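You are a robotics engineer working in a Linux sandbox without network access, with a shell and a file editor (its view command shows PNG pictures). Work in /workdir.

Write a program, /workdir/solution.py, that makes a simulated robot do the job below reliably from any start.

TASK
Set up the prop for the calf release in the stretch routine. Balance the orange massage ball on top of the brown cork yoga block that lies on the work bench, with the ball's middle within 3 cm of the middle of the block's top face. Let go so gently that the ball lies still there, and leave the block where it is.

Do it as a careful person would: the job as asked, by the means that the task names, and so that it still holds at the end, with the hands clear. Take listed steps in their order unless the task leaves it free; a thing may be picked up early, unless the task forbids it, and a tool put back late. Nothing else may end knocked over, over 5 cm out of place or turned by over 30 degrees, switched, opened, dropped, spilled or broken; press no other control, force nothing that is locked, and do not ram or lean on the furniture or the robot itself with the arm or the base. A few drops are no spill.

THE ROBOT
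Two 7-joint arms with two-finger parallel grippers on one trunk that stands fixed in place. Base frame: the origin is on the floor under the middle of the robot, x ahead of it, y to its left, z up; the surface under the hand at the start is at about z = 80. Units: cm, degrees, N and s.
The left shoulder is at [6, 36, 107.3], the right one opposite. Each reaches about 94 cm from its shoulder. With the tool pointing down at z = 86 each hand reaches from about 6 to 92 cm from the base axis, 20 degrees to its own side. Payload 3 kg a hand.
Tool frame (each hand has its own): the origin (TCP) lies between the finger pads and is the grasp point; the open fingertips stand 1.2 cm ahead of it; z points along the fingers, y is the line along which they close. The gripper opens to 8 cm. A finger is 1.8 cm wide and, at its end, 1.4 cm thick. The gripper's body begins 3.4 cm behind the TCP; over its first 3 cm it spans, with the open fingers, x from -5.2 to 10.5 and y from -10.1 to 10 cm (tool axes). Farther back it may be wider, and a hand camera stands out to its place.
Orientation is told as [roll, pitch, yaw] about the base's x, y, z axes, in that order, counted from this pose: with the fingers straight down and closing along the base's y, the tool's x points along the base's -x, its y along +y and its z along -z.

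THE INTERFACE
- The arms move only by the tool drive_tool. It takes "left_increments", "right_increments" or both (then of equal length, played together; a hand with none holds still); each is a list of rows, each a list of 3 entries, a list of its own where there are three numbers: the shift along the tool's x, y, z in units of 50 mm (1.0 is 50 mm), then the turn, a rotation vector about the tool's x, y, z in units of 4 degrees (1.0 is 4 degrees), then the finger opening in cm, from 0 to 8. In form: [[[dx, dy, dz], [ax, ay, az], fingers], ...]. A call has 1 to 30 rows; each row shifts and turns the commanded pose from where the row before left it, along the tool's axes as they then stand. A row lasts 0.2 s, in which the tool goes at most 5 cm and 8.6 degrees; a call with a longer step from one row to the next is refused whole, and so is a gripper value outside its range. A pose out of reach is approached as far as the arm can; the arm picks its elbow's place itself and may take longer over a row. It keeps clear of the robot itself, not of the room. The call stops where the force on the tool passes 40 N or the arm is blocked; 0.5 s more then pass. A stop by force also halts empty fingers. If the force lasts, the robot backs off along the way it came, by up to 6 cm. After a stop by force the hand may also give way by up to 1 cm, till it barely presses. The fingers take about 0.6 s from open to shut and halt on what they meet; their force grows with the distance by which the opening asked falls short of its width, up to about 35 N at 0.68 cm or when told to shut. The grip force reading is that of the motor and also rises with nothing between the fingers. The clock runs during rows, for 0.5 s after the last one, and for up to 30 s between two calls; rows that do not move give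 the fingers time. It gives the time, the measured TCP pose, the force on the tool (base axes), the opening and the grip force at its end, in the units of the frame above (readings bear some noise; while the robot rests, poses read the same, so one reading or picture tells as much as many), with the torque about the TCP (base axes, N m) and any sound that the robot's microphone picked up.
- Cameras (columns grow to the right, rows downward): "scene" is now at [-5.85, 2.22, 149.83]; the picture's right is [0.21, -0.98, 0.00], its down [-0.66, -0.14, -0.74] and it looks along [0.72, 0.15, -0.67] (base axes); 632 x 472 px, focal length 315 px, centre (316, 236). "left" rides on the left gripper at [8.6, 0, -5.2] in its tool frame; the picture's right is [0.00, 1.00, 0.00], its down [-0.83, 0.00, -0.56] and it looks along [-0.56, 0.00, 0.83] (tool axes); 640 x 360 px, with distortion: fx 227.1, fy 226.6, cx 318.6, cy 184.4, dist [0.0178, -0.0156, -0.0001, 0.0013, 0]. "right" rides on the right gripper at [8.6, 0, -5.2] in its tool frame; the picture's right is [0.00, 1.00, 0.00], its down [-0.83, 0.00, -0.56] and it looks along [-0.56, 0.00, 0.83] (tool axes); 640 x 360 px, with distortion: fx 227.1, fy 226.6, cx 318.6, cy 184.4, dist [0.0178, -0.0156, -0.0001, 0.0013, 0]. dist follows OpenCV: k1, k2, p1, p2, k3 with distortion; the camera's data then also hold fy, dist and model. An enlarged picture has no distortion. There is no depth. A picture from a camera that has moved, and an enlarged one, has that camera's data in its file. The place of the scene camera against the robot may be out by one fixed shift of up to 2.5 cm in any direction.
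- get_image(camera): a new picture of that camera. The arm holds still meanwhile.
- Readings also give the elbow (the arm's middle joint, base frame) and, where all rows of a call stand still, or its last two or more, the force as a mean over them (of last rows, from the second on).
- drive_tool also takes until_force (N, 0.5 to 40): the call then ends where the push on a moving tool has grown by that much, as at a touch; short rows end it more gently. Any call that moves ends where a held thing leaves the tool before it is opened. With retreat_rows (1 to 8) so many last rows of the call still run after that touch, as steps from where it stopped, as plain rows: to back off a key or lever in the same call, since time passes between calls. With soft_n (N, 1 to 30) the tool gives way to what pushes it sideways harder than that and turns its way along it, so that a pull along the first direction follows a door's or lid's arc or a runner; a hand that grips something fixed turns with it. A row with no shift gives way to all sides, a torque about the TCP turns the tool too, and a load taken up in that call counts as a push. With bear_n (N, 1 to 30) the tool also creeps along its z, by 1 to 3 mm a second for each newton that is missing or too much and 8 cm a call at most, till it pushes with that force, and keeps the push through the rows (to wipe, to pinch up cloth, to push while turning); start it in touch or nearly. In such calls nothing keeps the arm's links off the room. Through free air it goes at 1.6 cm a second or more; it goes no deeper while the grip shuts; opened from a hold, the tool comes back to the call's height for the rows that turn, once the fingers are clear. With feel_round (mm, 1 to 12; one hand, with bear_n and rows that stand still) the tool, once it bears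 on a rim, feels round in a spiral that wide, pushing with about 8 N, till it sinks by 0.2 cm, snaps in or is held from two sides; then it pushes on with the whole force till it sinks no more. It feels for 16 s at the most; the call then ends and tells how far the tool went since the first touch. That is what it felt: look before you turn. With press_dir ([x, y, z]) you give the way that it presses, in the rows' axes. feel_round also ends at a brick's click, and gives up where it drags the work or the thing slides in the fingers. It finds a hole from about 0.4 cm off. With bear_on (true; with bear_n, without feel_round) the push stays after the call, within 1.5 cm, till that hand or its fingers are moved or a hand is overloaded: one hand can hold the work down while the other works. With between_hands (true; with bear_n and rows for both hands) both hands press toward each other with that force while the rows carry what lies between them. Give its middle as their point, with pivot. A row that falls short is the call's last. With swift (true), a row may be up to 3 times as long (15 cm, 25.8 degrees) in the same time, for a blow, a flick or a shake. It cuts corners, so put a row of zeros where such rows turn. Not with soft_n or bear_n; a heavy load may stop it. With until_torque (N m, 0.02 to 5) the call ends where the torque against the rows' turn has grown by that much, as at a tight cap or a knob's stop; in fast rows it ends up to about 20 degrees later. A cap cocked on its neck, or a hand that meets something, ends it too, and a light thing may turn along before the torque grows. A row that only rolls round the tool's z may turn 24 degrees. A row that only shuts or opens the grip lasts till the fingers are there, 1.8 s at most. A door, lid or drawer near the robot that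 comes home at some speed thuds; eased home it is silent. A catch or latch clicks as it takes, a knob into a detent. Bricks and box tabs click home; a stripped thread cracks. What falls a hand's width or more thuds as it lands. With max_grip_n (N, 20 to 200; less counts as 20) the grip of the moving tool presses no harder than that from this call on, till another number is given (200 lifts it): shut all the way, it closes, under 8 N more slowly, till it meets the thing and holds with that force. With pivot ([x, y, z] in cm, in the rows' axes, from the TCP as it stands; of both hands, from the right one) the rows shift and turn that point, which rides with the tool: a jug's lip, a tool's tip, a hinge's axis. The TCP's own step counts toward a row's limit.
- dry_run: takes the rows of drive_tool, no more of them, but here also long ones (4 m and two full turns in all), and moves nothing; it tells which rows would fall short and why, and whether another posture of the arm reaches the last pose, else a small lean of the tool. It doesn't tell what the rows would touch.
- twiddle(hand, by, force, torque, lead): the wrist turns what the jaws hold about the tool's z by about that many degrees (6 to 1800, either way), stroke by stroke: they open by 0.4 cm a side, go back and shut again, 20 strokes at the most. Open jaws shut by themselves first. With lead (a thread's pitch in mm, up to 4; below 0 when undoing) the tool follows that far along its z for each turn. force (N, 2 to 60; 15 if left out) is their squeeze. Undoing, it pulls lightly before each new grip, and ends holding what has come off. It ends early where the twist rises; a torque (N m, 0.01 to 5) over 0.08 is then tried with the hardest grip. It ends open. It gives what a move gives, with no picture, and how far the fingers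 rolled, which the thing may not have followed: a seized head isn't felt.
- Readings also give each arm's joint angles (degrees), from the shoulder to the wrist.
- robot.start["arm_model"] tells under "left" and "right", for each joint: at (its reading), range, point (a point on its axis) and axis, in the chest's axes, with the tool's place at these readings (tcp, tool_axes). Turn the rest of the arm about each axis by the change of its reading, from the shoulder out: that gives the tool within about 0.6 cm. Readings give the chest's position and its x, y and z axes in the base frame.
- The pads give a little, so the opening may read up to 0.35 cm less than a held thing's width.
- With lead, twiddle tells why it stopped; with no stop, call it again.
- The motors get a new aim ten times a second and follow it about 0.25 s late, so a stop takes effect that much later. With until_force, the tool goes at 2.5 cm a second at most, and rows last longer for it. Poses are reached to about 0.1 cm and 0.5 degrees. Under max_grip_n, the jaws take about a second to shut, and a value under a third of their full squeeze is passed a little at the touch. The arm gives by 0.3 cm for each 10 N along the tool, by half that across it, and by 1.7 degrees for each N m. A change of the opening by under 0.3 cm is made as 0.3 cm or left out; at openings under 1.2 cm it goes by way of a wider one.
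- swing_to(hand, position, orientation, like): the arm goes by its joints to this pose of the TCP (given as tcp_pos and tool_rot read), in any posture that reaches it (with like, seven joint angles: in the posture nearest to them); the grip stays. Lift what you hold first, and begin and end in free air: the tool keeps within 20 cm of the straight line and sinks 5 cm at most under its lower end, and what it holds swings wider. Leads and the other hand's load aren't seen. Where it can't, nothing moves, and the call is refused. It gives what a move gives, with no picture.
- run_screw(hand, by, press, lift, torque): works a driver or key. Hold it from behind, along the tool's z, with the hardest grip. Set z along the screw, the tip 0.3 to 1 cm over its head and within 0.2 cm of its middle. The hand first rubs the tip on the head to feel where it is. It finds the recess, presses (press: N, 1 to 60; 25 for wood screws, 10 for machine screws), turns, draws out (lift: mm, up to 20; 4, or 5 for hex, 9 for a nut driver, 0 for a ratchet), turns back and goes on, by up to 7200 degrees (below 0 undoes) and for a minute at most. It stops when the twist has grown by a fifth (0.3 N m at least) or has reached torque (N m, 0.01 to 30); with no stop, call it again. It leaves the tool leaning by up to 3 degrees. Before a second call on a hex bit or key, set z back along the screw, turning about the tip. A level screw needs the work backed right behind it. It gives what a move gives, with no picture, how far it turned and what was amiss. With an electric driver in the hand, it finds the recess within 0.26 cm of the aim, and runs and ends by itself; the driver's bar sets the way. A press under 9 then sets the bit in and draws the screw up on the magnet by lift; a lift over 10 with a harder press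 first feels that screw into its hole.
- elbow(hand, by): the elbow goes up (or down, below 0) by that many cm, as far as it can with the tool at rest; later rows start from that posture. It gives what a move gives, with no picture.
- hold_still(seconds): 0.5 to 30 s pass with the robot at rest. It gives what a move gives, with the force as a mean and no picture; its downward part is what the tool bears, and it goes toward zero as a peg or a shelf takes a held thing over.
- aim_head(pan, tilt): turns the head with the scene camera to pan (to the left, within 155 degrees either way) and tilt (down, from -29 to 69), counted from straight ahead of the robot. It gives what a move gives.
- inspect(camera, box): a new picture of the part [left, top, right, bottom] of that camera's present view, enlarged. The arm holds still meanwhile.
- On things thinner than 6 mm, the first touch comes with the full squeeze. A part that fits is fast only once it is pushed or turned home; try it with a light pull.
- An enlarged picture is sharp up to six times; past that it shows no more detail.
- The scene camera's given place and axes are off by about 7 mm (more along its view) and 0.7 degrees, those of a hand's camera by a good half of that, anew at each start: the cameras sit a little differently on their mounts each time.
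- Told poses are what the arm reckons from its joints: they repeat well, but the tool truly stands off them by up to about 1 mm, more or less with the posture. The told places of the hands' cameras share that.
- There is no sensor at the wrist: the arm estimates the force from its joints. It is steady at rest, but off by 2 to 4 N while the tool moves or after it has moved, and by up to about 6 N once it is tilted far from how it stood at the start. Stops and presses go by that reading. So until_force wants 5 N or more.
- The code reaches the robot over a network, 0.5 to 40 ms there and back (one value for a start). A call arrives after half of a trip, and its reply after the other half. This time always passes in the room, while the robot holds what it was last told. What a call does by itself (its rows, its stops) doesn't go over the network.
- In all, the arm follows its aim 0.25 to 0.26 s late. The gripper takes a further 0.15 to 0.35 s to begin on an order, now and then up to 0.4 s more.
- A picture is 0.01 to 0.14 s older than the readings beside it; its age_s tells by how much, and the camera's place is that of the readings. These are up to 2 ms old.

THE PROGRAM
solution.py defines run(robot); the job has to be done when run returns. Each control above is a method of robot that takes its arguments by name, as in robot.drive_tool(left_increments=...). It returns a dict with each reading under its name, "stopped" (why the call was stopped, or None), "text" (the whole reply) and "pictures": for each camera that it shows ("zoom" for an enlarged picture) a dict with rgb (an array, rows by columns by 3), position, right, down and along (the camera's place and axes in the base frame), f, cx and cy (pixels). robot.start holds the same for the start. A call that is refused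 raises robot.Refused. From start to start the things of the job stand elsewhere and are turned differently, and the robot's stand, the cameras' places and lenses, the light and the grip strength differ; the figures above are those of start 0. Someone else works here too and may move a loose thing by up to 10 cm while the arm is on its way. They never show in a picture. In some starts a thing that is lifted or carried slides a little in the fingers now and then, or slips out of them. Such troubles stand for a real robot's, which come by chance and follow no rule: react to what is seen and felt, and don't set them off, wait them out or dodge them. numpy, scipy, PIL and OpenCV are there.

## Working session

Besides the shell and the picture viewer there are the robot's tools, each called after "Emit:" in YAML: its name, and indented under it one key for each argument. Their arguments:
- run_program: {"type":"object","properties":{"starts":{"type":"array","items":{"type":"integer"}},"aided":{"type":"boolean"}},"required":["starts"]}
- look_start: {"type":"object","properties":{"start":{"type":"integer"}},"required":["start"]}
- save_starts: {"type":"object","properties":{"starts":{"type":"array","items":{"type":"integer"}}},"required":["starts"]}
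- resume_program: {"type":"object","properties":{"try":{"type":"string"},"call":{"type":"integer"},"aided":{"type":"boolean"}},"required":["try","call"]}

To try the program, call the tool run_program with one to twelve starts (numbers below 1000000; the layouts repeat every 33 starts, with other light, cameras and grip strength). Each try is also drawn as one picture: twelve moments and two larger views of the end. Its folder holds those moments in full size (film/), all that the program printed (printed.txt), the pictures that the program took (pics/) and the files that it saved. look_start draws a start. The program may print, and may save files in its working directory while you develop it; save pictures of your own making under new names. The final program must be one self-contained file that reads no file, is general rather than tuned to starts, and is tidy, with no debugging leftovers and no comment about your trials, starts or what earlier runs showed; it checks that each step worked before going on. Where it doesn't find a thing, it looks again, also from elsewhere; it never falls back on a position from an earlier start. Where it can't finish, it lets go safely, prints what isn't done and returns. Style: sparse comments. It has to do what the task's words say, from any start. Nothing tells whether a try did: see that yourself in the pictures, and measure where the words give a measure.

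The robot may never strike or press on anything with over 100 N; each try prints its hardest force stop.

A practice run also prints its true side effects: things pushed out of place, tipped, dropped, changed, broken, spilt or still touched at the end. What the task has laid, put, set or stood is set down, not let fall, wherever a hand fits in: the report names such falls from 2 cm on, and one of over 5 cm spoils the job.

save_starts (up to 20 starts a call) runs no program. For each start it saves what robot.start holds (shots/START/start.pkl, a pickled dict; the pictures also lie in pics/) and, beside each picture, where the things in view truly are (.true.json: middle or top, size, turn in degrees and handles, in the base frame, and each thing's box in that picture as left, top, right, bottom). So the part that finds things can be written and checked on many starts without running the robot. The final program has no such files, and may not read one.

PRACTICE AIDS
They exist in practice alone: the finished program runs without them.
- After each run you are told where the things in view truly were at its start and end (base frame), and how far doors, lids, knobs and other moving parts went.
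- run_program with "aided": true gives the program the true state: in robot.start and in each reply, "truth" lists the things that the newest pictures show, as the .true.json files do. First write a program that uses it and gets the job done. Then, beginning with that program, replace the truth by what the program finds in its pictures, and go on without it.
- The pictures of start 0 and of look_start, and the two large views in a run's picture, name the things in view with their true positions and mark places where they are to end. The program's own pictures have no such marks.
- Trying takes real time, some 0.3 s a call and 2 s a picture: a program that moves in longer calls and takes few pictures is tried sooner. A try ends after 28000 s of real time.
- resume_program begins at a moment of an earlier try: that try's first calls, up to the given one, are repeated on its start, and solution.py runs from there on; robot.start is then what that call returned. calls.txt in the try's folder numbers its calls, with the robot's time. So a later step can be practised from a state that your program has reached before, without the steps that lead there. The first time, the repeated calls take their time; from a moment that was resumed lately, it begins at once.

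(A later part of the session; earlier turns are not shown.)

Emit:
run_program:
  starts: [66001,66035,66069,66108,66147,66185,66221,66257,66293,66328,66335,66377]

```text
start 66001: the program ran to its end; ended at 61 s after 38 calls; force stops 0; side effects: none; picture: runs/015_start66001/film.png
truly, at the start (base frame, cm): massage ball middle [57.3, -30.7, 83.1], turned 22.0 degrees; yoga block middle [93.6, 9.1, 83.8], turned -29.0 degrees; add key middle [78.1, -40.5, 85.9], slid to -0.0 (shut 0.0, open 0.2); start key middle [78.1, -44.5, 85.9], slid to -0.0 (shut 0.0, open 0.2); clear key middle [78.1, -48.5, 85.9], slid to -0.0 (shut 0.0, open 0.2); hold timer middle [77.5, -44.5, 82.9], turned -90.0 degrees; strap ring middle [74.7, -54.5, 80.2], turned 0.0 degrees
truly, at the end (base frame, cm): massage ball middle [93.8, 9.5, 90.7], turned 57.0 degrees; yoga block middle [93.6, 9.1, 83.8], turned -29.0 degrees
truly, parts that move: add key slides from 0 (shut) to 2 (open) mm: -0 at the start, -0 to -0 on the way, -0 at the end; start key slides from 0 (shut) to 2 (open) mm: -0 at the start, -0 to -0 on the way, -0 at the end; clear key slides from 0 (shut) to 2 (open) mm: -0 at the start, -0 to -0 on the way, -0 at the end; mat spray trigger turns from 0 (shut) to 20 (open) degrees: -0 at the start, -0 to -0 on the way, -0 at the end; middle bench drawer slides from 0 (shut) to 360 (open) mm: 0 at the start, 0 to 0 on the way, 0 at the end
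The ball lies still, 0.4 cm from the middle of the block's top.

start 66035: the program ran to its end; ended at 102 s after 62 calls; force stops 0; side effects: none; picture: runs/015_start66035/film.png
truly, at the start (base frame, cm): massage ball middle [89.7, -11.6, 83.1], turned -136.0 degrees; yoga block middle [92.9, 15.2, 83.8], turned 134.0 degrees; add key middle [83.1, -35.5, 85.9], slid to -0.0 (shut 0.0, open 0.2); start key middle [83.1, -39.5, 85.9], slid to -0.0 (shut 0.0, open 0.2); hold timer middle [82.5, -39.5, 82.9], turned -90.0 degrees; clear key middle [83.1, -43.5, 85.9], slid to -0.0 (shut 0.0, open 0.2)
truly, at the end (base frame, cm): massage ball middle [92.9, 15.2, 90.7], turned -117.0 degrees; yoga block middle [92.9, 15.2, 83.8], turned 134.0 degrees
truly, parts that move: add key slides from 0 (shut) to 2 (open) mm: -0 at the start, -0 to -0 on the way, -0 at the end; start key slides from 0 (shut) to 2 (open) mm: -0 at the start, -0 to -0 on the way, -0 at the end; clear key slides from 0 (shut) to 2 (open) mm: -0 at the start, -0 to -0 on the way, -0 at the end; mat spray trigger turns from 0 (shut) to 20 (open) degrees: -0 at the start, -0 to -0 on the way, -0 at the end; middle bench drawer slides from 0 (shut) to 360 (open) mm: 0 at the start, 0 to 0 on the way, 0 at the end
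The ball lies still, 0.1 cm from the middle of the block's top.

start 66069: the program ran to its end; ended at 56 s after 33 calls; force stops 0; side effects: none; picture: runs/015_start66069/film.png
truly, at the start (base frame, cm): massage ball middle [65.2, -28.3, 83.1], turned 6.0 degrees; yoga block middle [68.4, 4.6, 83.8], turned -53.0 degrees; add key middle [73.1, -35.5, 85.9], slid to -0.0 (shut 0.0, open 0.2); start key middle [73.1, -39.5, 85.9], slid to -0.0 (shut 0.0, open 0.2); clear key middle [73.1, -43.5, 85.9], slid to -0.0 (shut 0.0, open 0.2); hold timer middle [72.5, -39.5, 82.9], turned -90.0 degrees; mat spray trigger middle [91.0, -36.9, 98.0], turned to -0.0 degrees (shut 0.0, open 20.0); strap ring middle [69.7, -49.5, 80.2], turned 0.0 degrees; sponge middle [82.5, -37.5, 81.6]
truly, at the end (base frame, cm): massage ball middle [68.2, 4.8, 90.7], turned 42.0 degrees; yoga block middle [68.4, 4.6, 83.8], turned -53.0 degrees
truly, parts that move: add key slides from 0 (shut) to 2 (open) mm: -0 at the start, -0 to -0 on the way, -0 at the end; start key slides from 0 (shut) to 2 (open) mm: -0 at the start, -0 to -0 on the way, -0 at the end; clear key slides from 0 (shut) to 2 (open) mm: -0 at the start, -0 to -0 on the way, -0 at the end; mat spray trigger turns from 0 (shut) to 20 (open) degrees: -0 at the start, -0 to -0 on the way, -0 at the end; middle bench drawer slides from 0 (shut) to 360 (open) mm: 0 at the start, 0 to 0 on the way, 0 at the end
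The ball lies still, 0.3 cm from the middle of the block's top.

start 66108: the program ran to its end; ended at 100 s after 64 calls; force stops 0; side effects: none; picture: runs/015_start66108/film.png
truly, at the start (base frame, cm): massage ball middle [71.1, -23.1, 83.1], turned 79.0 degrees; yoga block middle [96.4, 21.7, 83.8], turned -18.0 degrees; add key middle [78.1, -35.5, 85.9], slid to -0.0 (shut 0.0, open 0.2); start key middle [78.1, -39.5, 85.9], slid to -0.0 (shut 0.0, open 0.2); hold timer middle [77.5, -39.5, 82.9], turned -90.0 degrees; clear key middle [78.1, -43.5, 85.9], slid to -0.0 (shut 0.0, open 0.2); strap ring middle [74.7, -49.5, 80.2], turned 0.0 degrees; sponge middle [87.5, -37.5, 81.6]; mat spray trigger middle [96.0, -36.9, 98.0], turned to -0.0 degrees (shut 0.0, open 20.0)
truly, at the end (base frame, cm): massage ball middle [96.4, 22.0, 90.7], turned 112.0 degrees; yoga block middle [96.4, 21.7, 83.8], turned -18.0 degrees
truly, parts that move: add key slides from 0 (shut) to 2 (open) mm: -0 at the start, -0 to -0 on the way, -0 at the end; start key slides from 0 (shut) to 2 (open) mm: -0 at the start, -0 to -0 on the way, -0 at the end; clear key slides from 0 (shut) to 2 (open) mm: -0 at the start, -0 to -0 on the way, -0 at the end; mat spray trigger turns from 0 (shut) to 20 (open) degrees: -0 at the start, -0 to -0 on the way, -0 at the end; middle bench drawer slides from 0 (shut) to 360 (open) mm: 0 at the start, 0 to 0 on the way, 0 at the end
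Trying again: the ball has slid to the edge of the pads
The ball lies still, 0.4 cm from the middle of the block's top.

start 66147: the program ran to its end; ended at 62 s after 35 calls; force stops 0; side effects: none; picture: runs/015_start66147/film.png
truly, at the start (base frame, cm): massage ball middle [77.1, -4.1, 83.1], turned -30.0 degrees; yoga block middle [78.5, 11.9, 83.8], turned -179.0 degrees; add key middle [83.1, -35.5, 85.9], slid to -0.0 (shut 0.0, open 0.2); start key middle [83.1, -39.5, 85.9], slid to -0.0 (shut 0.0, open 0.2); hold timer middle [82.5, -39.5, 82.9], turned -90.0 degrees; clear key middle [83.1, -43.5, 85.9], slid to -0.0 (shut 0.0, open 0.2); mat spray trigger middle [101.0, -36.9, 98.0], turned to -0.0 degrees (shut 0.0, open 20.0); sponge middle [92.5, -37.5, 81.6]; strap ring middle [79.7, -49.5, 80.2], turned 0.0 degrees
truly, at the end (base frame, cm): massage ball middle [78.5, 12.0, 90.7], turned 85.0 degrees; yoga block middle [78.5, 11.9, 83.8], turned -179.0 degrees
truly, parts that move: add key slides from 0 (shut) to 2 (open) mm: -0 at the start, -0 to -0 on the way, -0 at the end; start key slides from 0 (shut) to 2 (open) mm: -0 at the start, -0 to -0 on the way, -0 at the end; clear key slides from 0 (shut) to 2 (open) mm: -0 at the start, -0 to -0 on the way, -0 at the end; mat spray trigger turns from 0 (shut) to 20 (open) degrees: -0 at the start, -0 to -0 on the way, -0 at the end; middle bench drawer slides from 0 (shut) to 360 (open) mm: 0 at the start, 0 to 0 on the way, 0 at the end
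The ball lies still, 0.1 cm from the middle of the block's top.

start 66185: the program ran to its end; ended at 58 s after 34 calls; force stops 0; side effects: none; picture: runs/015_start66185/film.png
truly, at the start (base frame, cm): massage ball middle [76.0, 12.6, 83.1], turned 145.0 degrees; yoga block middle [72.7, 30.3, 83.8], turned 23.0 degrees
truly, at the end (base frame, cm): massage ball middle [72.7, 29.7, 90.7], turned 58.0 degrees; yoga block middle [72.7, 30.3, 83.8], turned 23.0 degrees
truly, parts that move: middle bench drawer slides from 0 (shut) to 360 (open) mm: 0 at the start, 0 to 0 on the way, 0 at the end; add key slides from 0 (shut) to 2 (open) mm: -0 at the start, -0 to -0 on the way, -0 at the end
The ball lies still, 0.5 cm from the middle of the block's top.

start 66221: the program ran to its end; ended at 102 s after 62 calls; force stops 0; side effects: none; picture: runs/015_start66221/film.png
truly, at the start (base frame, cm): massage ball middle [94.6, -9.9, 83.1], turned -61.0 degrees; yoga block middle [84.6, 7.2, 83.8], turned -3.0 degrees; add key middle [83.1, -35.5, 85.9], slid to -0.0 (shut 0.0, open 0.2)
truly, at the end (base frame, cm): massage ball middle [84.5, 7.3, 90.7], turned -47.0 degrees; yoga block middle [84.6, 7.2, 83.8], turned -3.0 degrees
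truly, parts that move: add key slides from 0 (shut) to 2 (open) mm: -0 at the start, -0 to -0 on the way, -0 at the end; mat spray trigger turns from 0 (shut) to 20 (open) degrees: -0 at the start, -0 to -0 on the way, -0 at the end; middle bench drawer slides from 0 (shut) to 360 (open) mm: 0 at the start, 0 to 0 on the way, 0 at the end; start key slides from 0 (shut) to 2 (open) mm: -0 at the start, -0 to -0 on the way, -0 at the end; clear key slides from 0 (shut) to 2 (open) mm: -0 at the start, -0 to -0 on the way, -0 at the end
The ball lies still, 0.2 cm from the middle of the block's top.

start 66257: the program ran to its end; ended at 62 s after 39 calls; force stops 0; side effects: none; picture: runs/015_start66257/film.png
truly, at the start (base frame, cm): massage ball middle [87.2, -18.0, 83.1], turned -53.0 degrees; yoga block middle [68.5, 24.3, 83.8], turned 47.0 degrees; add key middle [73.1, -35.5, 85.9], slid to -0.0 (shut 0.0, open 0.2); start key middle [73.1, -39.5, 85.9], slid to -0.0 (shut 0.0, open 0.2); clear key middle [73.1, -43.5, 85.9], slid to -0.0 (shut 0.0, open 0.2); hold timer middle [72.5, -39.5, 82.9], turned -90.0 degrees; mat spray trigger middle [91.0, -36.9, 98.0], turned to -0.0 degrees (shut 0.0, open 20.0); sponge middle [82.5, -37.5, 81.6]; strap ring middle [69.7, -49.5, 80.2], turned 0.0 degrees; mat spray middle [94.0, -36.5, 91.2], turned 8.0 degrees; stretch strap middle [88.1, -54.9, 81.9], its own corners [[71.8, -51.5, 80.2], [91.1, -57.0, 80.1], [91.1, -57.0, 84.1], [71.8, -47.5, 80.2]], 21% lying open
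truly, at the end (base frame, cm): massage ball middle [68.9, 24.5, 90.7], turned -23.0 degrees; yoga block middle [68.5, 24.3, 83.8], turned 47.0 degrees; clear key middle [73.1, -43.5, 85.9], slid to -0.0 (shut 0.0, open 0.2)
truly, parts that move: add key slides from 0 (shut) to 2 (open) mm: -0 at the start, -0 to -0 on the way, -0 at the end; start key slides from 0 (shut) to 2 (open) mm: -0 at the start, -0 to -0 on the way, -0 at the end; clear key slides from 0 (shut) to 2 (open) mm: -0 at the start, -0 to -0 on the way, -0 at the end; mat spray trigger turns from 0 (shut) to 20 (open) degrees: -0 at the start, -0 to -0 on the way, -0 at the end; middle bench drawer slides from 0 (shut) to 360 (open) mm: 0 at the start, 0 to 0 on the way, 0 at the end
The ball lies still, 0.4 cm from the middle of the block's top.

start 66293: the program ran to its end; ended at 58 s after 35 calls; force stops 0; side effects: none; picture: runs/015_start66293/film.png
truly, at the start (base frame, cm): massage ball middle [56.4, -5.6, 83.1], turned 138.0 degrees; yoga block middle [78.2, 12.7, 83.8], turned -48.0 degrees; mat spray trigger middle [71.0, -21.9, 98.0], turned to -0.0 degrees (shut 0.0, open 20.0); add key middle [53.1, -20.5, 85.9], slid to -0.0 (shut 0.0, open 0.2); start key middle [53.1, -24.5, 85.9], slid to -0.0 (shut 0.0, open 0.2); clear key middle [53.1, -28.5, 85.9], slid to -0.0 (shut 0.0, open 0.2); hold timer middle [52.5, -24.5, 82.9], turned -90.0 degrees; sponge middle [62.5, -22.5, 81.6]; mat spray middle [74.0, -21.5, 91.2], turned 8.0 degrees; strap ring middle [49.7, -34.5, 80.2], turned 0.0 degrees; stretch strap middle [68.1, -39.9, 81.9], its own corners [[51.8, -36.5, 80.2], [71.1, -42.0, 80.1], [71.1, -42.0, 84.1], [51.8, -32.5, 80.2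]], 21% lying open; foam roller middle [88.0, -26.0, 96.5], turned 0.0 degrees; massage ball middle [83.2, -40.8, 83.7], turned 0.0 degrees; middle bench drawer middle [45.0, 15.0, 66.8], slid to 0.0 (shut 0.0, open 36.0); ball bowl middle [85.0, -44.0, 82.8], turned 0.0 degrees; massage ball middle [83.2, -47.2, 83.7], turned 0.0 degrees
truly, at the end (base frame, cm): massage ball middle [78.5, 13.2, 90.7], turned 160.0 degrees; yoga block middle [78.2, 12.7, 83.8], turned -48.0 degrees; clear key middle [53.1, -28.5, 85.9], slid to -0.0 (shut 0.0, open 0.2); strap ring middle [49.7, -34.5, 80.2], turned 0.0 degrees; start key middle [53.1, -24.5, 85.9], slid to -0.0 (shut 0.0, open 0.2); resistance band middle [62.6, -55.4, 80.2], its own corners [[49.7, -63.5, 80.0], [69.0, -59.5, 80.5], [68.4, -47.8, 80.3], [49.1, -51.7, 80.0]], 29% lying open; flask cap middle [80.5, -59.5, 99.5], turned 0.0 degrees; hold timer middle [52.5, -24.5, 82.9], turned -90.0 degrees
truly, parts that move: mat spray trigger turns from 0 (shut) to 20 (open) degrees: -0 at the start, -0 to -0 on the way, -0 at the end; add key slides from 0 (shut) to 2 (open) mm: -0 at the start, -0 to -0 on the way, -0 at the end; start key slides from 0 (shut) to 2 (open) mm: -0 at the start, -0 to -0 on the way, -0 at the end; clear key slides from 0 (shut) to 2 (open) mm: -0 at the start, -0 to -0 on the way, -0 at the end; middle bench drawer slides from 0 (shut) to 360 (open) mm: 0 at the start, 0 to 0 on the way, 0 at the end
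The ball lies still, 0.5 cm from the middle of the block's top.

start 66328: the program ran to its end; ended at 63 s after 37 calls; force stops 0; side effects: none; picture: runs/015_start66328/film.png
truly, at the start (base frame, cm): massage ball middle [63.2, -7.1, 83.1], turned -55.0 degrees; yoga block middle [96.8, 22.0, 83.8], turned 125.0 degrees; add key middle [83.1, -40.5, 85.9], slid to -0.0 (shut 0.0, open 0.2); start key middle [83.1, -44.5, 85.9], slid to -0.0 (shut 0.0, open 0.2); hold timer middle [82.5, -44.5, 82.9], turned -90.0 degrees; clear key middle [83.1, -48.5, 85.9], slid to -0.0 (shut 0.0, open 0.2)
truly, at the end (base frame, cm): massage ball middle [96.9, 22.1, 90.7], turned -49.0 degrees; yoga block middle [96.8, 22.0, 83.8], turned 125.0 degrees
truly, parts that move: add key slides from 0 (shut) to 2 (open) mm: -0 at the start, -0 to -0 on the way, -0 at the end; start key slides from 0 (shut) to 2 (open) mm: -0 at the start, -0 to -0 on the way, -0 at the end; clear key slides from 0 (shut) to 2 (open) mm: -0 at the start, -0 to -0 on the way, -0 at the end; middle bench drawer slides from 0 (shut) to 360 (open) mm: 0 at the start, 0 to 0 on the way, 0 at the end
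The ball lies still, 0.1 cm from the middle of the block's top.

start 66335: the program ran to its end; ended at 59 s after 36 calls; force stops 0; side effects: none; picture: runs/015_start66335/film.png
truly, at the start (base frame, cm): massage ball middle [64.8, -6.3, 83.1], turned 170.0 degrees; yoga block middle [91.4, 22.4, 83.8], turned 158.0 degrees; add key middle [78.1, -35.5, 85.9], slid to -0.0 (shut 0.0, open 0.2); start key middle [78.1, -39.5, 85.9], slid to -0.0 (shut 0.0, open 0.2); hold timer middle [77.5, -39.5, 82.9], turned -90.0 degrees; mat spray trigger middle [96.0, -36.9, 98.0], turned to -0.0 degrees (shut 0.0, open 20.0); clear key middle [78.1, -43.5, 85.9], slid to -0.0 (shut 0.0, open 0.2); sponge middle [87.5, -37.5, 81.6]; mat spray middle [99.0, -36.5, 91.2], turned 8.0 degrees; strap ring middle [74.7, -49.5, 80.2], turned 0.0 degrees
truly, at the end (base frame, cm): massage ball middle [91.4, 22.9, 90.7], turned -162.0 degrees; yoga block middle [91.4, 22.4, 83.8], turned 158.0 degrees
truly, parts that move: add key slides from 0 (shut) to 2 (open) mm: -0 at the start, -0 to -0 on the way, -0 at the end; start key slides from 0 (shut) to 2 (open) mm: -0 at the start, -0 to -0 on the way, -0 at the end; mat spray trigger turns from 0 (shut) to 20 (open) degrees: -0 at the start, -0 to -0 on the way, -0 at the end; clear key slides from 0 (shut) to 2 (open) mm: -0 at the start, -0 to -0 on the way, -0 at the end; middle bench drawer slides from 0 (shut) to 360 (open) mm: 0 at the start, 0 to 0 on the way, 0 at the end
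The ball lies still, 0.5 cm from the middle of the block's top.

start 66377: the program ran to its end; ended at 62 s after 37 calls; force stops 0; side effects: none; picture: runs/015_start66377/film.png
truly, at the start (base frame, cm): massage ball middle [53.5, 1.0, 83.1], turned -42.0 degrees; yoga block middle [79.7, 43.9, 83.8], turned 159.0 degrees
truly, at the end (base frame, cm): massage ball middle [79.8, 43.9, 90.7], turned -10.0 degrees; yoga block middle [79.7, 43.9, 83.8], turned 159.0 degrees
truly, parts that move: middle bench drawer slides from 0 (shut) to 360 (open) mm: 0 at the start, 0 to 0 on the way, 0 at the end; add key slides from 0 (shut) to 2 (open) mm: -0 at the start, -0 to -0 on the way, -0 at the end; left bench drawer slides from 0 (shut) to 360 (open) mm: 0 at the start, 0 to 0 on the way, 0 at the end
The ball lies still, 0.1 cm from the middle of the block's top.
```

View /workdir/runs/015_start66108/film.png

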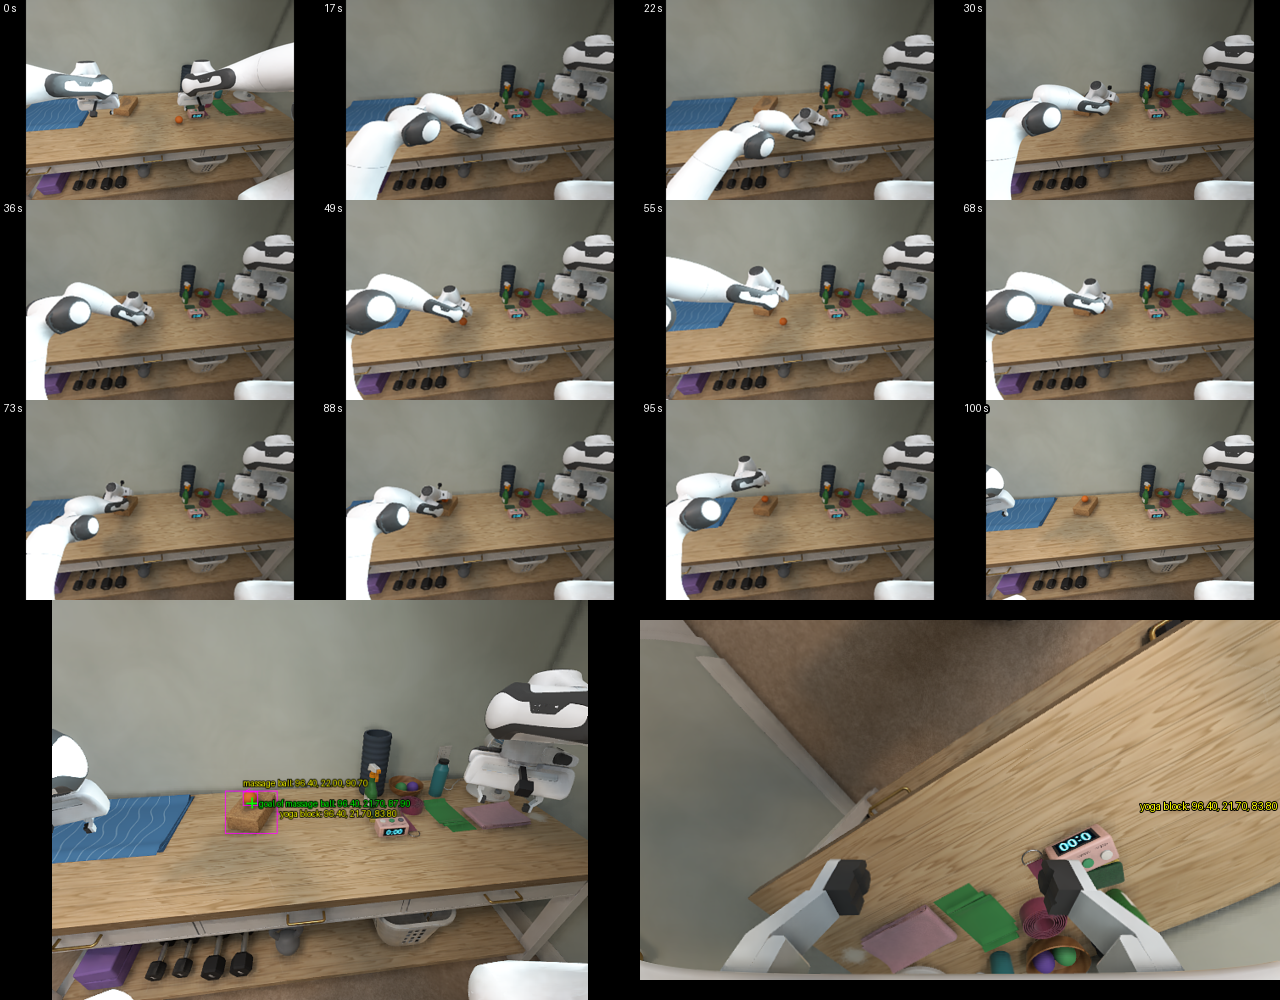

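Emit:
run_program:
  starts: [104729,218341,350017,411953,527612,603488,719205,834771,902114,975360,47821,158906]

```text
start 104729: the program ran to its end; ended at 58 s after 35 calls; force stops 0; side effects: none; picture: runs/016_start104729/film.png
truly, at the start (base frame, cm): massage ball middle [76.0, 12.6, 83.1], turned 145.0 degrees; yoga block middle [72.7, 30.3, 83.8], turned 23.0 degrees; add key middle [78.1, -35.5, 85.9], slid to -0.0 (shut 0.0, open 0.2); middle bench drawer middle [70.0, 0.0, 66.8], slid to 0.0 (shut 0.0, open 36.0); start key middle [78.1, -39.5, 85.9], slid to -0.0 (shut 0.0, open 0.2)
truly, at the end (base frame, cm): massage ball middle [72.8, 30.4, 90.7], turned 58.0 degrees; yoga block middle [72.7, 30.3, 83.8], turned 23.0 degrees
truly, parts that move: add key slides from 0 (shut) to 2 (open) mm: -0 at the start, -0 to -0 on the way, -0 at the end; middle bench drawer slides from 0 (shut) to 360 (open) mm: 0 at the start, 0 to 0 on the way, 0 at the end; start key slides from 0 (shut) to 2 (open) mm: -0 at the start, -0 to -0 on the way, -0 at the end
The ball lies still, 0.1 cm from the middle of the block's top.

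start 218341: the program ran to its end; ended at 63 s after 38 calls; force stops 0; side effects: none; picture: runs/016_start218341/film.png
truly, at the start (base frame, cm): massage ball middle [48.5, -27.0, 83.1], turned -25.0 degrees; yoga block middle [70.2, 4.0, 83.8], turned 166.0 degrees; add key middle [73.1, -35.5, 85.9], slid to -0.0 (shut 0.0, open 0.2); start key middle [73.1, -39.5, 85.9], slid to -0.0 (shut 0.0, open 0.2); clear key middle [73.1, -43.5, 85.9], slid to -0.0 (shut 0.0, open 0.2); hold timer middle [72.5, -39.5, 82.9], turned -90.0 degrees; strap ring middle [69.7, -49.5, 80.2], turned 0.0 degrees; mat spray trigger middle [91.0, -36.9, 98.0], turned to -0.0 degrees (shut 0.0, open 20.0); sponge middle [82.5, -37.5, 81.6]; middle bench drawer middle [65.0, 0.0, 66.8], slid to 0.0 (shut 0.0, open 36.0); mat spray middle [94.0, -36.5, 91.2], turned 8.0 degrees
truly, at the end (base frame, cm): massage ball middle [70.5, 4.2, 90.7], turned 5.0 degrees; yoga block middle [70.2, 4.0, 83.8], turned 166.0 degrees
truly, parts that move: add key slides from 0 (shut) to 2 (open) mm: -0 at the start, -0 to -0 on the way, -0 at the end; start key slides from 0 (shut) to 2 (open) mm: -0 at the start, -0 to -0 on the way, -0 at the end; clear key slides from 0 (shut) to 2 (open) mm: -0 at the start, -0 to -0 on the way, -0 at the end; mat spray trigger turns from 0 (shut) to 20 (open) degrees: -0 at the start, -0 to -0 on the way, -0 at the end; middle bench drawer slides from 0 (shut) to 360 (open) mm: 0 at the start, 0 to 0 on the way, 0 at the end
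The ball lies still, 0.2 cm from the middle of the block's top.

start 350017: the program ran to its end; ended at 58 s after 36 calls; force stops 0; side effects: none; picture: runs/016_start350017/film.png
truly, at the start (base frame, cm): massage ball middle [59.1, -27.2, 83.1], turned 53.0 degrees; yoga block middle [78.3, 24.0, 83.8], turned 1.0 degrees; add key middle [78.1, -40.5, 85.9], slid to -0.0 (shut 0.0, open 0.2); start key middle [78.1, -44.5, 85.9], slid to -0.0 (shut 0.0, open 0.2); hold timer middle [77.5, -44.5, 82.9], turned -90.0 degrees; clear key middle [78.1, -48.5, 85.9], slid to -0.0 (shut 0.0, open 0.2); mat spray trigger middle [96.0, -41.9, 98.0], turned to -0.0 degrees (shut 0.0, open 20.0); sponge middle [87.5, -42.5, 81.6]
truly, at the end (base frame, cm): massage ball middle [78.3, 24.6, 90.7], turned 94.0 degrees; yoga block middle [78.3, 24.0, 83.8], turned 1.0 degrees
truly, parts that move: add key slides from 0 (shut) to 2 (open) mm: -0 at the start, -0 to -0 on the way, -0 at the end; start key slides from 0 (shut) to 2 (open) mm: -0 at the start, -0 to -0 on the way, -0 at the end; clear key slides from 0 (shut) to 2 (open) mm: -0 at the start, -0 to -0 on the way, -0 at the end; mat spray trigger turns from 0 (shut) to 20 (open) degrees: -0 at the start, -0 to -0 on the way, -0 at the end; middle bench drawer slides from 0 (shut) to 360 (open) mm: 0 at the start, 0 to 0 on the way, 0 at the end
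The ball lies still, 0.5 cm from the middle of the block's top.

start 411953: the program ran to its end; ended at 62 s after 36 calls; force stops 0; side effects: none; picture: runs/016_start411953/film.png
truly, at the start (base frame, cm): massage ball middle [53.5, 1.0, 83.1], turned -42.0 degrees; yoga block middle [79.7, 43.9, 83.8], turned 159.0 degrees
truly, at the end (base frame, cm): massage ball middle [79.7, 43.9, 90.7], turned -21.0 degrees; yoga block middle [79.7, 43.9, 83.8], turned 159.0 degrees
truly, parts that move: middle bench drawer slides from 0 (shut) to 360 (open) mm: 0 at the start, 0 to 0 on the way, 0 at the end; add key slides from 0 (shut) to 2 (open) mm: -0 at the start, -0 to -0 on the way, -0 at the end; left bench drawer slides from 0 (shut) to 360 (open) mm: 0 at the start, 0 to 0 on the way, 0 at the end
The ball lies still, 0.1 cm from the middle of the block's top.

start 527612: the program ran to its end; ended at 56 s after 34 calls; force stops 0; side effects: none; picture: runs/016_start527612/film.png
truly, at the start (base frame, cm): massage ball middle [66.6, -16.0, 83.1], turned -42.0 degrees; yoga block middle [86.0, 6.9, 83.8], turned -110.0 degrees; add key middle [78.1, -35.5, 85.9], slid to -0.0 (shut 0.0, open 0.2); start key middle [78.1, -39.5, 85.9], slid to -0.0 (shut 0.0, open 0.2); hold timer middle [77.5, -39.5, 82.9], turned -90.0 degrees; clear key middle [78.1, -43.5, 85.9], slid to -0.0 (shut 0.0, open 0.2)
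truly, at the end (base frame, cm): massage ball middle [86.0, 6.9, 90.7], turned -22.0 degrees; yoga block middle [86.0, 6.9, 83.8], turned -110.0 degrees
truly, parts that move: add key slides from 0 (shut) to 2 (open) mm: -0 at the start, -0 to -0 on the way, -0 at the end; start key slides from 0 (shut) to 2 (open) mm: -0 at the start, -0 to -0 on the way, -0 at the end; clear key slides from 0 (shut) to 2 (open) mm: -0 at the start, -0 to -0 on the way, -0 at the end; middle bench drawer slides from 0 (shut) to 360 (open) mm: 0 at the start, 0 to 0 on the way, 0 at the end; mat spray trigger turns from 0 (shut) to 20 (open) degrees: -0 at the start, -0 to -0 on the way, -0 at the end
The ball lies still, 0.1 cm from the middle of the block's top.

start 603488: the program ran to its end; ended at 56 s after 37 calls; force stops 0; side effects: none; picture: runs/016_start603488/film.png
truly, at the start (base frame, cm): massage ball middle [66.5, 9.3, 83.1], turned 26.0 degrees; yoga block middle [87.2, 17.1, 83.8], turned -84.0 degrees; add key middle [78.1, -35.5, 85.9], slid to -0.0 (shut 0.0, open 0.2); start key middle [78.1, -39.5, 85.9], slid to -0.0 (shut 0.0, open 0.2); hold timer middle [77.5, -39.5, 82.9], turned -90.0 degrees; clear key middle [78.1, -43.5, 85.9], slid to -0.0 (shut 0.0, open 0.2); mat spray trigger middle [96.0, -36.9, 98.0], turned to -0.0 degrees (shut 0.0, open 20.0)
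truly, at the end (base frame, cm): massage ball middle [87.4, 17.0, 90.7], turned 37.0 degrees; yoga block middle [87.2, 17.1, 83.8], turned -85.0 degrees
truly, parts that move: add key slides from 0 (shut) to 2 (open) mm: -0 at the start, -0 to -0 on the way, -0 at the end; start key slides from 0 (shut) to 2 (open) mm: -0 at the start, -0 to -0 on the way, -0 at the end; clear key slides from 0 (shut) to 2 (open) mm: -0 at the start, -0 to -0 on the way, -0 at the end; mat spray trigger turns from 0 (shut) to 20 (open) degrees: -0 at the start, -0 to -0 on the way, -0 at the end; middle bench drawer slides from 0 (shut) to 360 (open) mm: 0 at the start, 0 to 0 on the way, 0 at the end
The ball lies still, 0.1 cm from the middle of the block's top.

start 719205: the program ran to its end; ended at 57 s after 34 calls; force stops 0; side effects: none; picture: runs/016_start719205/film.png
truly, at the start (base frame, cm): massage ball middle [65.2, -28.3, 83.1], turned 6.0 degrees; yoga block middle [68.4, 4.6, 83.8], turned -53.0 degrees; add key middle [73.1, -35.5, 85.9], slid to -0.0 (shut 0.0, open 0.2); start key middle [73.1, -39.5, 85.9], slid to -0.0 (shut 0.0, open 0.2); clear key middle [73.1, -43.5, 85.9], slid to -0.0 (shut 0.0, open 0.2); hold timer middle [72.5, -39.5, 82.9], turned -90.0 degrees; strap ring middle [69.7, -49.5, 80.2], turned 0.0 degrees; middle bench drawer middle [65.0, 0.0, 66.8], slid to 0.0 (shut 0.0, open 36.0); sponge middle [82.5, -37.5, 81.6]
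truly, at the end (base frame, cm): massage ball middle [68.2, 4.7, 90.7], turned 42.0 degrees; yoga block middle [68.4, 4.6, 83.8], turned -53.0 degrees
truly, parts that move: add key slides from 0 (shut) to 2 (open) mm: -0 at the start, -0 to -0 on the way, -0 at the end; start key slides from 0 (shut) to 2 (open) mm: -0 at the start, -0 to -0 on the way, -0 at the end; clear key slides from 0 (shut) to 2 (open) mm: -0 at the start, -0 to -0 on the way, -0 at the end; middle bench drawer slides from 0 (shut) to 360 (open) mm: 0 at the start, 0 to 0 on the way, 0 at the end; mat spray trigger turns from 0 (shut) to 20 (open) degrees: -0 at the start, -0 to -0 on the way, -0 at the end
The ball lies still, 0.2 cm from the middle of the block's top.

start 834771: the program ran to its end; ended at 59 s after 33 calls; force stops 0; side effects: none; picture: runs/016_start834771/film.png
truly, at the start (base frame, cm): massage ball middle [65.2, -28.3, 83.1], turned 6.0 degrees; yoga block middle [68.4, 4.6, 83.8], turned -53.0 degrees; start key middle [73.1, -39.5, 85.9], slid to -0.0 (shut 0.0, open 0.2); add key middle [73.1, -35.5, 85.9], slid to -0.0 (shut 0.0, open 0.2); clear key middle [73.1, -43.5, 85.9], slid to -0.0 (shut 0.0, open 0.2); hold timer middle [72.5, -39.5, 82.9], turned -90.0 degrees; strap ring middle [69.7, -49.5, 80.2], turned 0.0 degrees; mat spray trigger middle [91.0, -36.9, 98.0], turned to -0.0 degrees (shut 0.0, open 20.0); sponge middle [82.5, -37.5, 81.6]; middle bench drawer middle [65.0, 0.0, 66.8], slid to 0.0 (shut 0.0, open 36.0); mat spray middle [94.0, -36.5, 91.2], turned 8.0 degrees; stretch strap middle [88.1, -54.9, 81.9], its own corners [[71.8, -51.5, 80.2], [91.1, -57.0, 80.1], [91.1, -57.0, 84.1], [71.8, -47.5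, 80.2]], 21% lying open
truly, at the end (base frame, cm): massage ball middle [68.5, 4.3, 90.7], turned 41.0 degrees; yoga block middle [68.4, 4.6, 83.8], turned -53.0 degrees; clear key middle [73.1, -43.5, 85.9], slid to -0.0 (shut 0.0, open 0.2)
truly, parts that move: start key slides from 0 (shut) to 2 (open) mm: -0 at the start, -0 to -0 on the way, -0 at the end; add key slides from 0 (shut) to 2 (open) mm: -0 at the start, -0 to -0 on the way, -0 at the end; clear key slides from 0 (shut) to 2 (open) mm: -0 at the start, -0 to -0 on the way, -0 at the end; mat spray trigger turns from 0 (shut) to 20 (open) degrees: -0 at the start, -0 to -0 on the way, -0 at the end; middle bench drawer slides from 0 (shut) to 360 (open) mm: 0 at the start, 0 to 0 on the way, 0 at the end
The ball lies still, 0.3 cm from the middle of the block's top.

start 902114: the program ran to its end; ended at 58 s after 35 calls; force stops 0; side effects: none; picture: runs/016_start902114/film.png
truly, at the start (base frame, cm): massage ball middle [87.2, -18.0, 83.1], turned -53.0 degrees; yoga block middle [68.5, 24.3, 83.8], turned 47.0 degrees; add key middle [73.1, -35.5, 85.9], slid to -0.0 (shut 0.0, open 0.2); start key middle [73.1, -39.5, 85.9], slid to -0.0 (shut 0.0, open 0.2); hold timer middle [72.5, -39.5, 82.9], turned -90.0 degrees; clear key middle [73.1, -43.5, 85.9], slid to -0.0 (shut 0.0, open 0.2); mat spray trigger middle [91.0, -36.9, 98.0], turned to -0.0 degrees (shut 0.0, open 20.0)
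truly, at the end (base frame, cm): massage ball middle [68.8, 24.3, 90.7], turned -22.0 degrees; yoga block middle [68.5, 24.3, 83.8], turned 47.0 degrees
truly, parts that move: add key slides from 0 (shut) to 2 (open) mm: -0 at the start, -0 to -0 on the way, -0 at the end; start key slides from 0 (shut) to 2 (open) mm: -0 at the start, -0 to -0 on the way, -0 at the end; clear key slides from 0 (shut) to 2 (open) mm: -0 at the start, -0 to -0 on the way, -0 at the end; mat spray trigger turns from 0 (shut) to 20 (open) degrees: -0 at the start, -0 to -0 on the way, -0 at the end; middle bench drawer slides from 0 (shut) to 360 (open) mm: 0 at the start, 0 to 0 on the way, 0 at the end
The ball lies still, 0.3 cm from the middle of the block's top.

start 975360: the program ran to its end; ended at 57 s after 36 calls; force stops 0; side effects: none; picture: runs/016_start975360/film.png
truly, at the start (base frame, cm): massage ball middle [86.0, 1.9, 83.1], turned 127.0 degrees; yoga block middle [76.6, 36.4, 83.8], turned -64.0 degrees; add key middle [78.1, -30.5, 85.9], slid to -0.0 (shut 0.0, open 0.2); start key middle [78.1, -34.5, 85.9], slid to -0.0 (shut 0.0, open 0.2); hold timer middle [77.5, -34.5, 82.9], turned -90.0 degrees; clear key middle [78.1, -38.5, 85.9], slid to -0.0 (shut 0.0, open 0.2); mat spray trigger middle [96.0, -31.9, 98.0], turned to -0.0 degrees (shut 0.0, open 20.0)
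truly, at the end (base frame, cm): massage ball middle [76.6, 36.6, 90.7], turned 148.0 degrees; yoga block middle [76.6, 36.4, 83.8], turned -64.0 degrees
truly, parts that move: add key slides from 0 (shut) to 2 (open) mm: -0 at the start, -0 to -0 on the way, -0 at the end; start key slides from 0 (shut) to 2 (open) mm: -0 at the start, -0 to -0 on the way, -0 at the end; clear key slides from 0 (shut) to 2 (open) mm: -0 at the start, -0 to -0 on the way, -0 at the end; mat spray trigger turns from 0 (shut) to 20 (open) degrees: -0 at the start, -0 to -0 on the way, -0 at the end; middle bench drawer slides from 0 (shut) to 360 (open) mm: 0 at the start, 0 to 0 on the way, 0 at the end
The ball lies still, 0.1 cm from the middle of the block's top.

start 47821: the program ran to its end; ended at 59 s after 34 calls; force stops 0; side effects: none; picture: runs/016_start47821/film.png
truly, at the start (base frame, cm): massage ball middle [50.7, -12.2, 83.1], turned 163.0 degrees; yoga block middle [74.4, 9.9, 83.8], turned -73.0 degrees; add key middle [78.1, -40.5, 85.9], slid to -0.0 (shut 0.0, open 0.2); start key middle [78.1, -44.5, 85.9], slid to -0.0 (shut 0.0, open 0.2); mat spray trigger middle [96.0, -41.9, 98.0], turned to -0.0 degrees (shut 0.0, open 20.0); hold timer middle [77.5, -44.5, 82.9], turned -90.0 degrees; clear key middle [78.1, -48.5, 85.9], slid to -0.0 (shut 0.0, open 0.2); sponge middle [87.5, -42.5, 81.6]
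truly, at the end (base frame, cm): massage ball middle [74.5, 9.8, 90.7], turned -171.0 degrees; yoga block middle [74.4, 9.9, 83.8], turned -73.0 degrees
truly, parts that move: add key slides from 0 (shut) to 2 (open) mm: -0 at the start, -0 to -0 on the way, -0 at the end; start key slides from 0 (shut) to 2 (open) mm: -0 at the start, -0 to -0 on the way, -0 at the end; mat spray trigger turns from 0 (shut) to 20 (open) degrees: -0 at the start, -0 to -0 on the way, -0 at the end; clear key slides from 0 (shut) to 2 (open) mm: -0 at the start, -0 to -0 on the way, -0 at the end; middle bench drawer slides from 0 (shut) to 360 (open) mm: 0 at the start, 0 to 0 on the way, 0 at the end
The ball lies still, 0.3 cm from the middle of the block's top.

start 158906: the program ran to its end; ended at 57 s after 36 calls; force stops 0; side effects: none; picture: runs/016_start158906/film.png
truly, at the start (base frame, cm): massage ball middle [62.6, -15.6, 83.1], turned 60.0 degrees; yoga block middle [89.4, 9.8, 83.8], turned -37.0 degrees; add key middle [78.1, -35.5, 85.9], slid to -0.0 (shut 0.0, open 0.2); start key middle [78.1, -39.5, 85.9], slid to -0.0 (shut 0.0, open 0.2); hold timer middle [77.5, -39.5, 82.9], turned -90.0 degrees; clear key middle [78.1, -43.5, 85.9], slid to -0.0 (shut 0.0, open 0.2); mat spray trigger middle [96.0, -36.9, 98.0], turned to -0.0 degrees (shut 0.0, open 20.0); sponge middle [87.5, -37.5, 81.6]; strap ring middle [74.7, -49.5, 80.2], turned 0.0 degrees; mat spray middle [99.0, -36.5, 91.2], turned 8.0 degrees
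truly, at the end (base frame, cm): massage ball middle [89.9, 10.0, 90.7], turned 82.0 degrees; yoga block middle [89.4, 9.8, 83.8], turned -37.0 degrees
truly, parts that move: add key slides from 0 (shut) to 2 (open) mm: -0 at the start, -0 to -0 on the way, -0 at the end; start key slides from 0 (shut) to 2 (open) mm: -0 at the start, -0 to -0 on the way, -0 at the end; clear key slides from 0 (shut) to 2 (open) mm: -0 at the start, -0 to -0 on the way, -0 at the end; mat spray trigger turns from 0 (shut) to 20 (open) degrees: -0 at the start, -0 to -0 on the way, -0 at the end; middle bench drawer slides from 0 (shut) to 360 (open) mm: 0 at the start, 0 to 0 on the way, 0 at the end
The ball lies still, 0.5 cm from the middle of the block's top.
```

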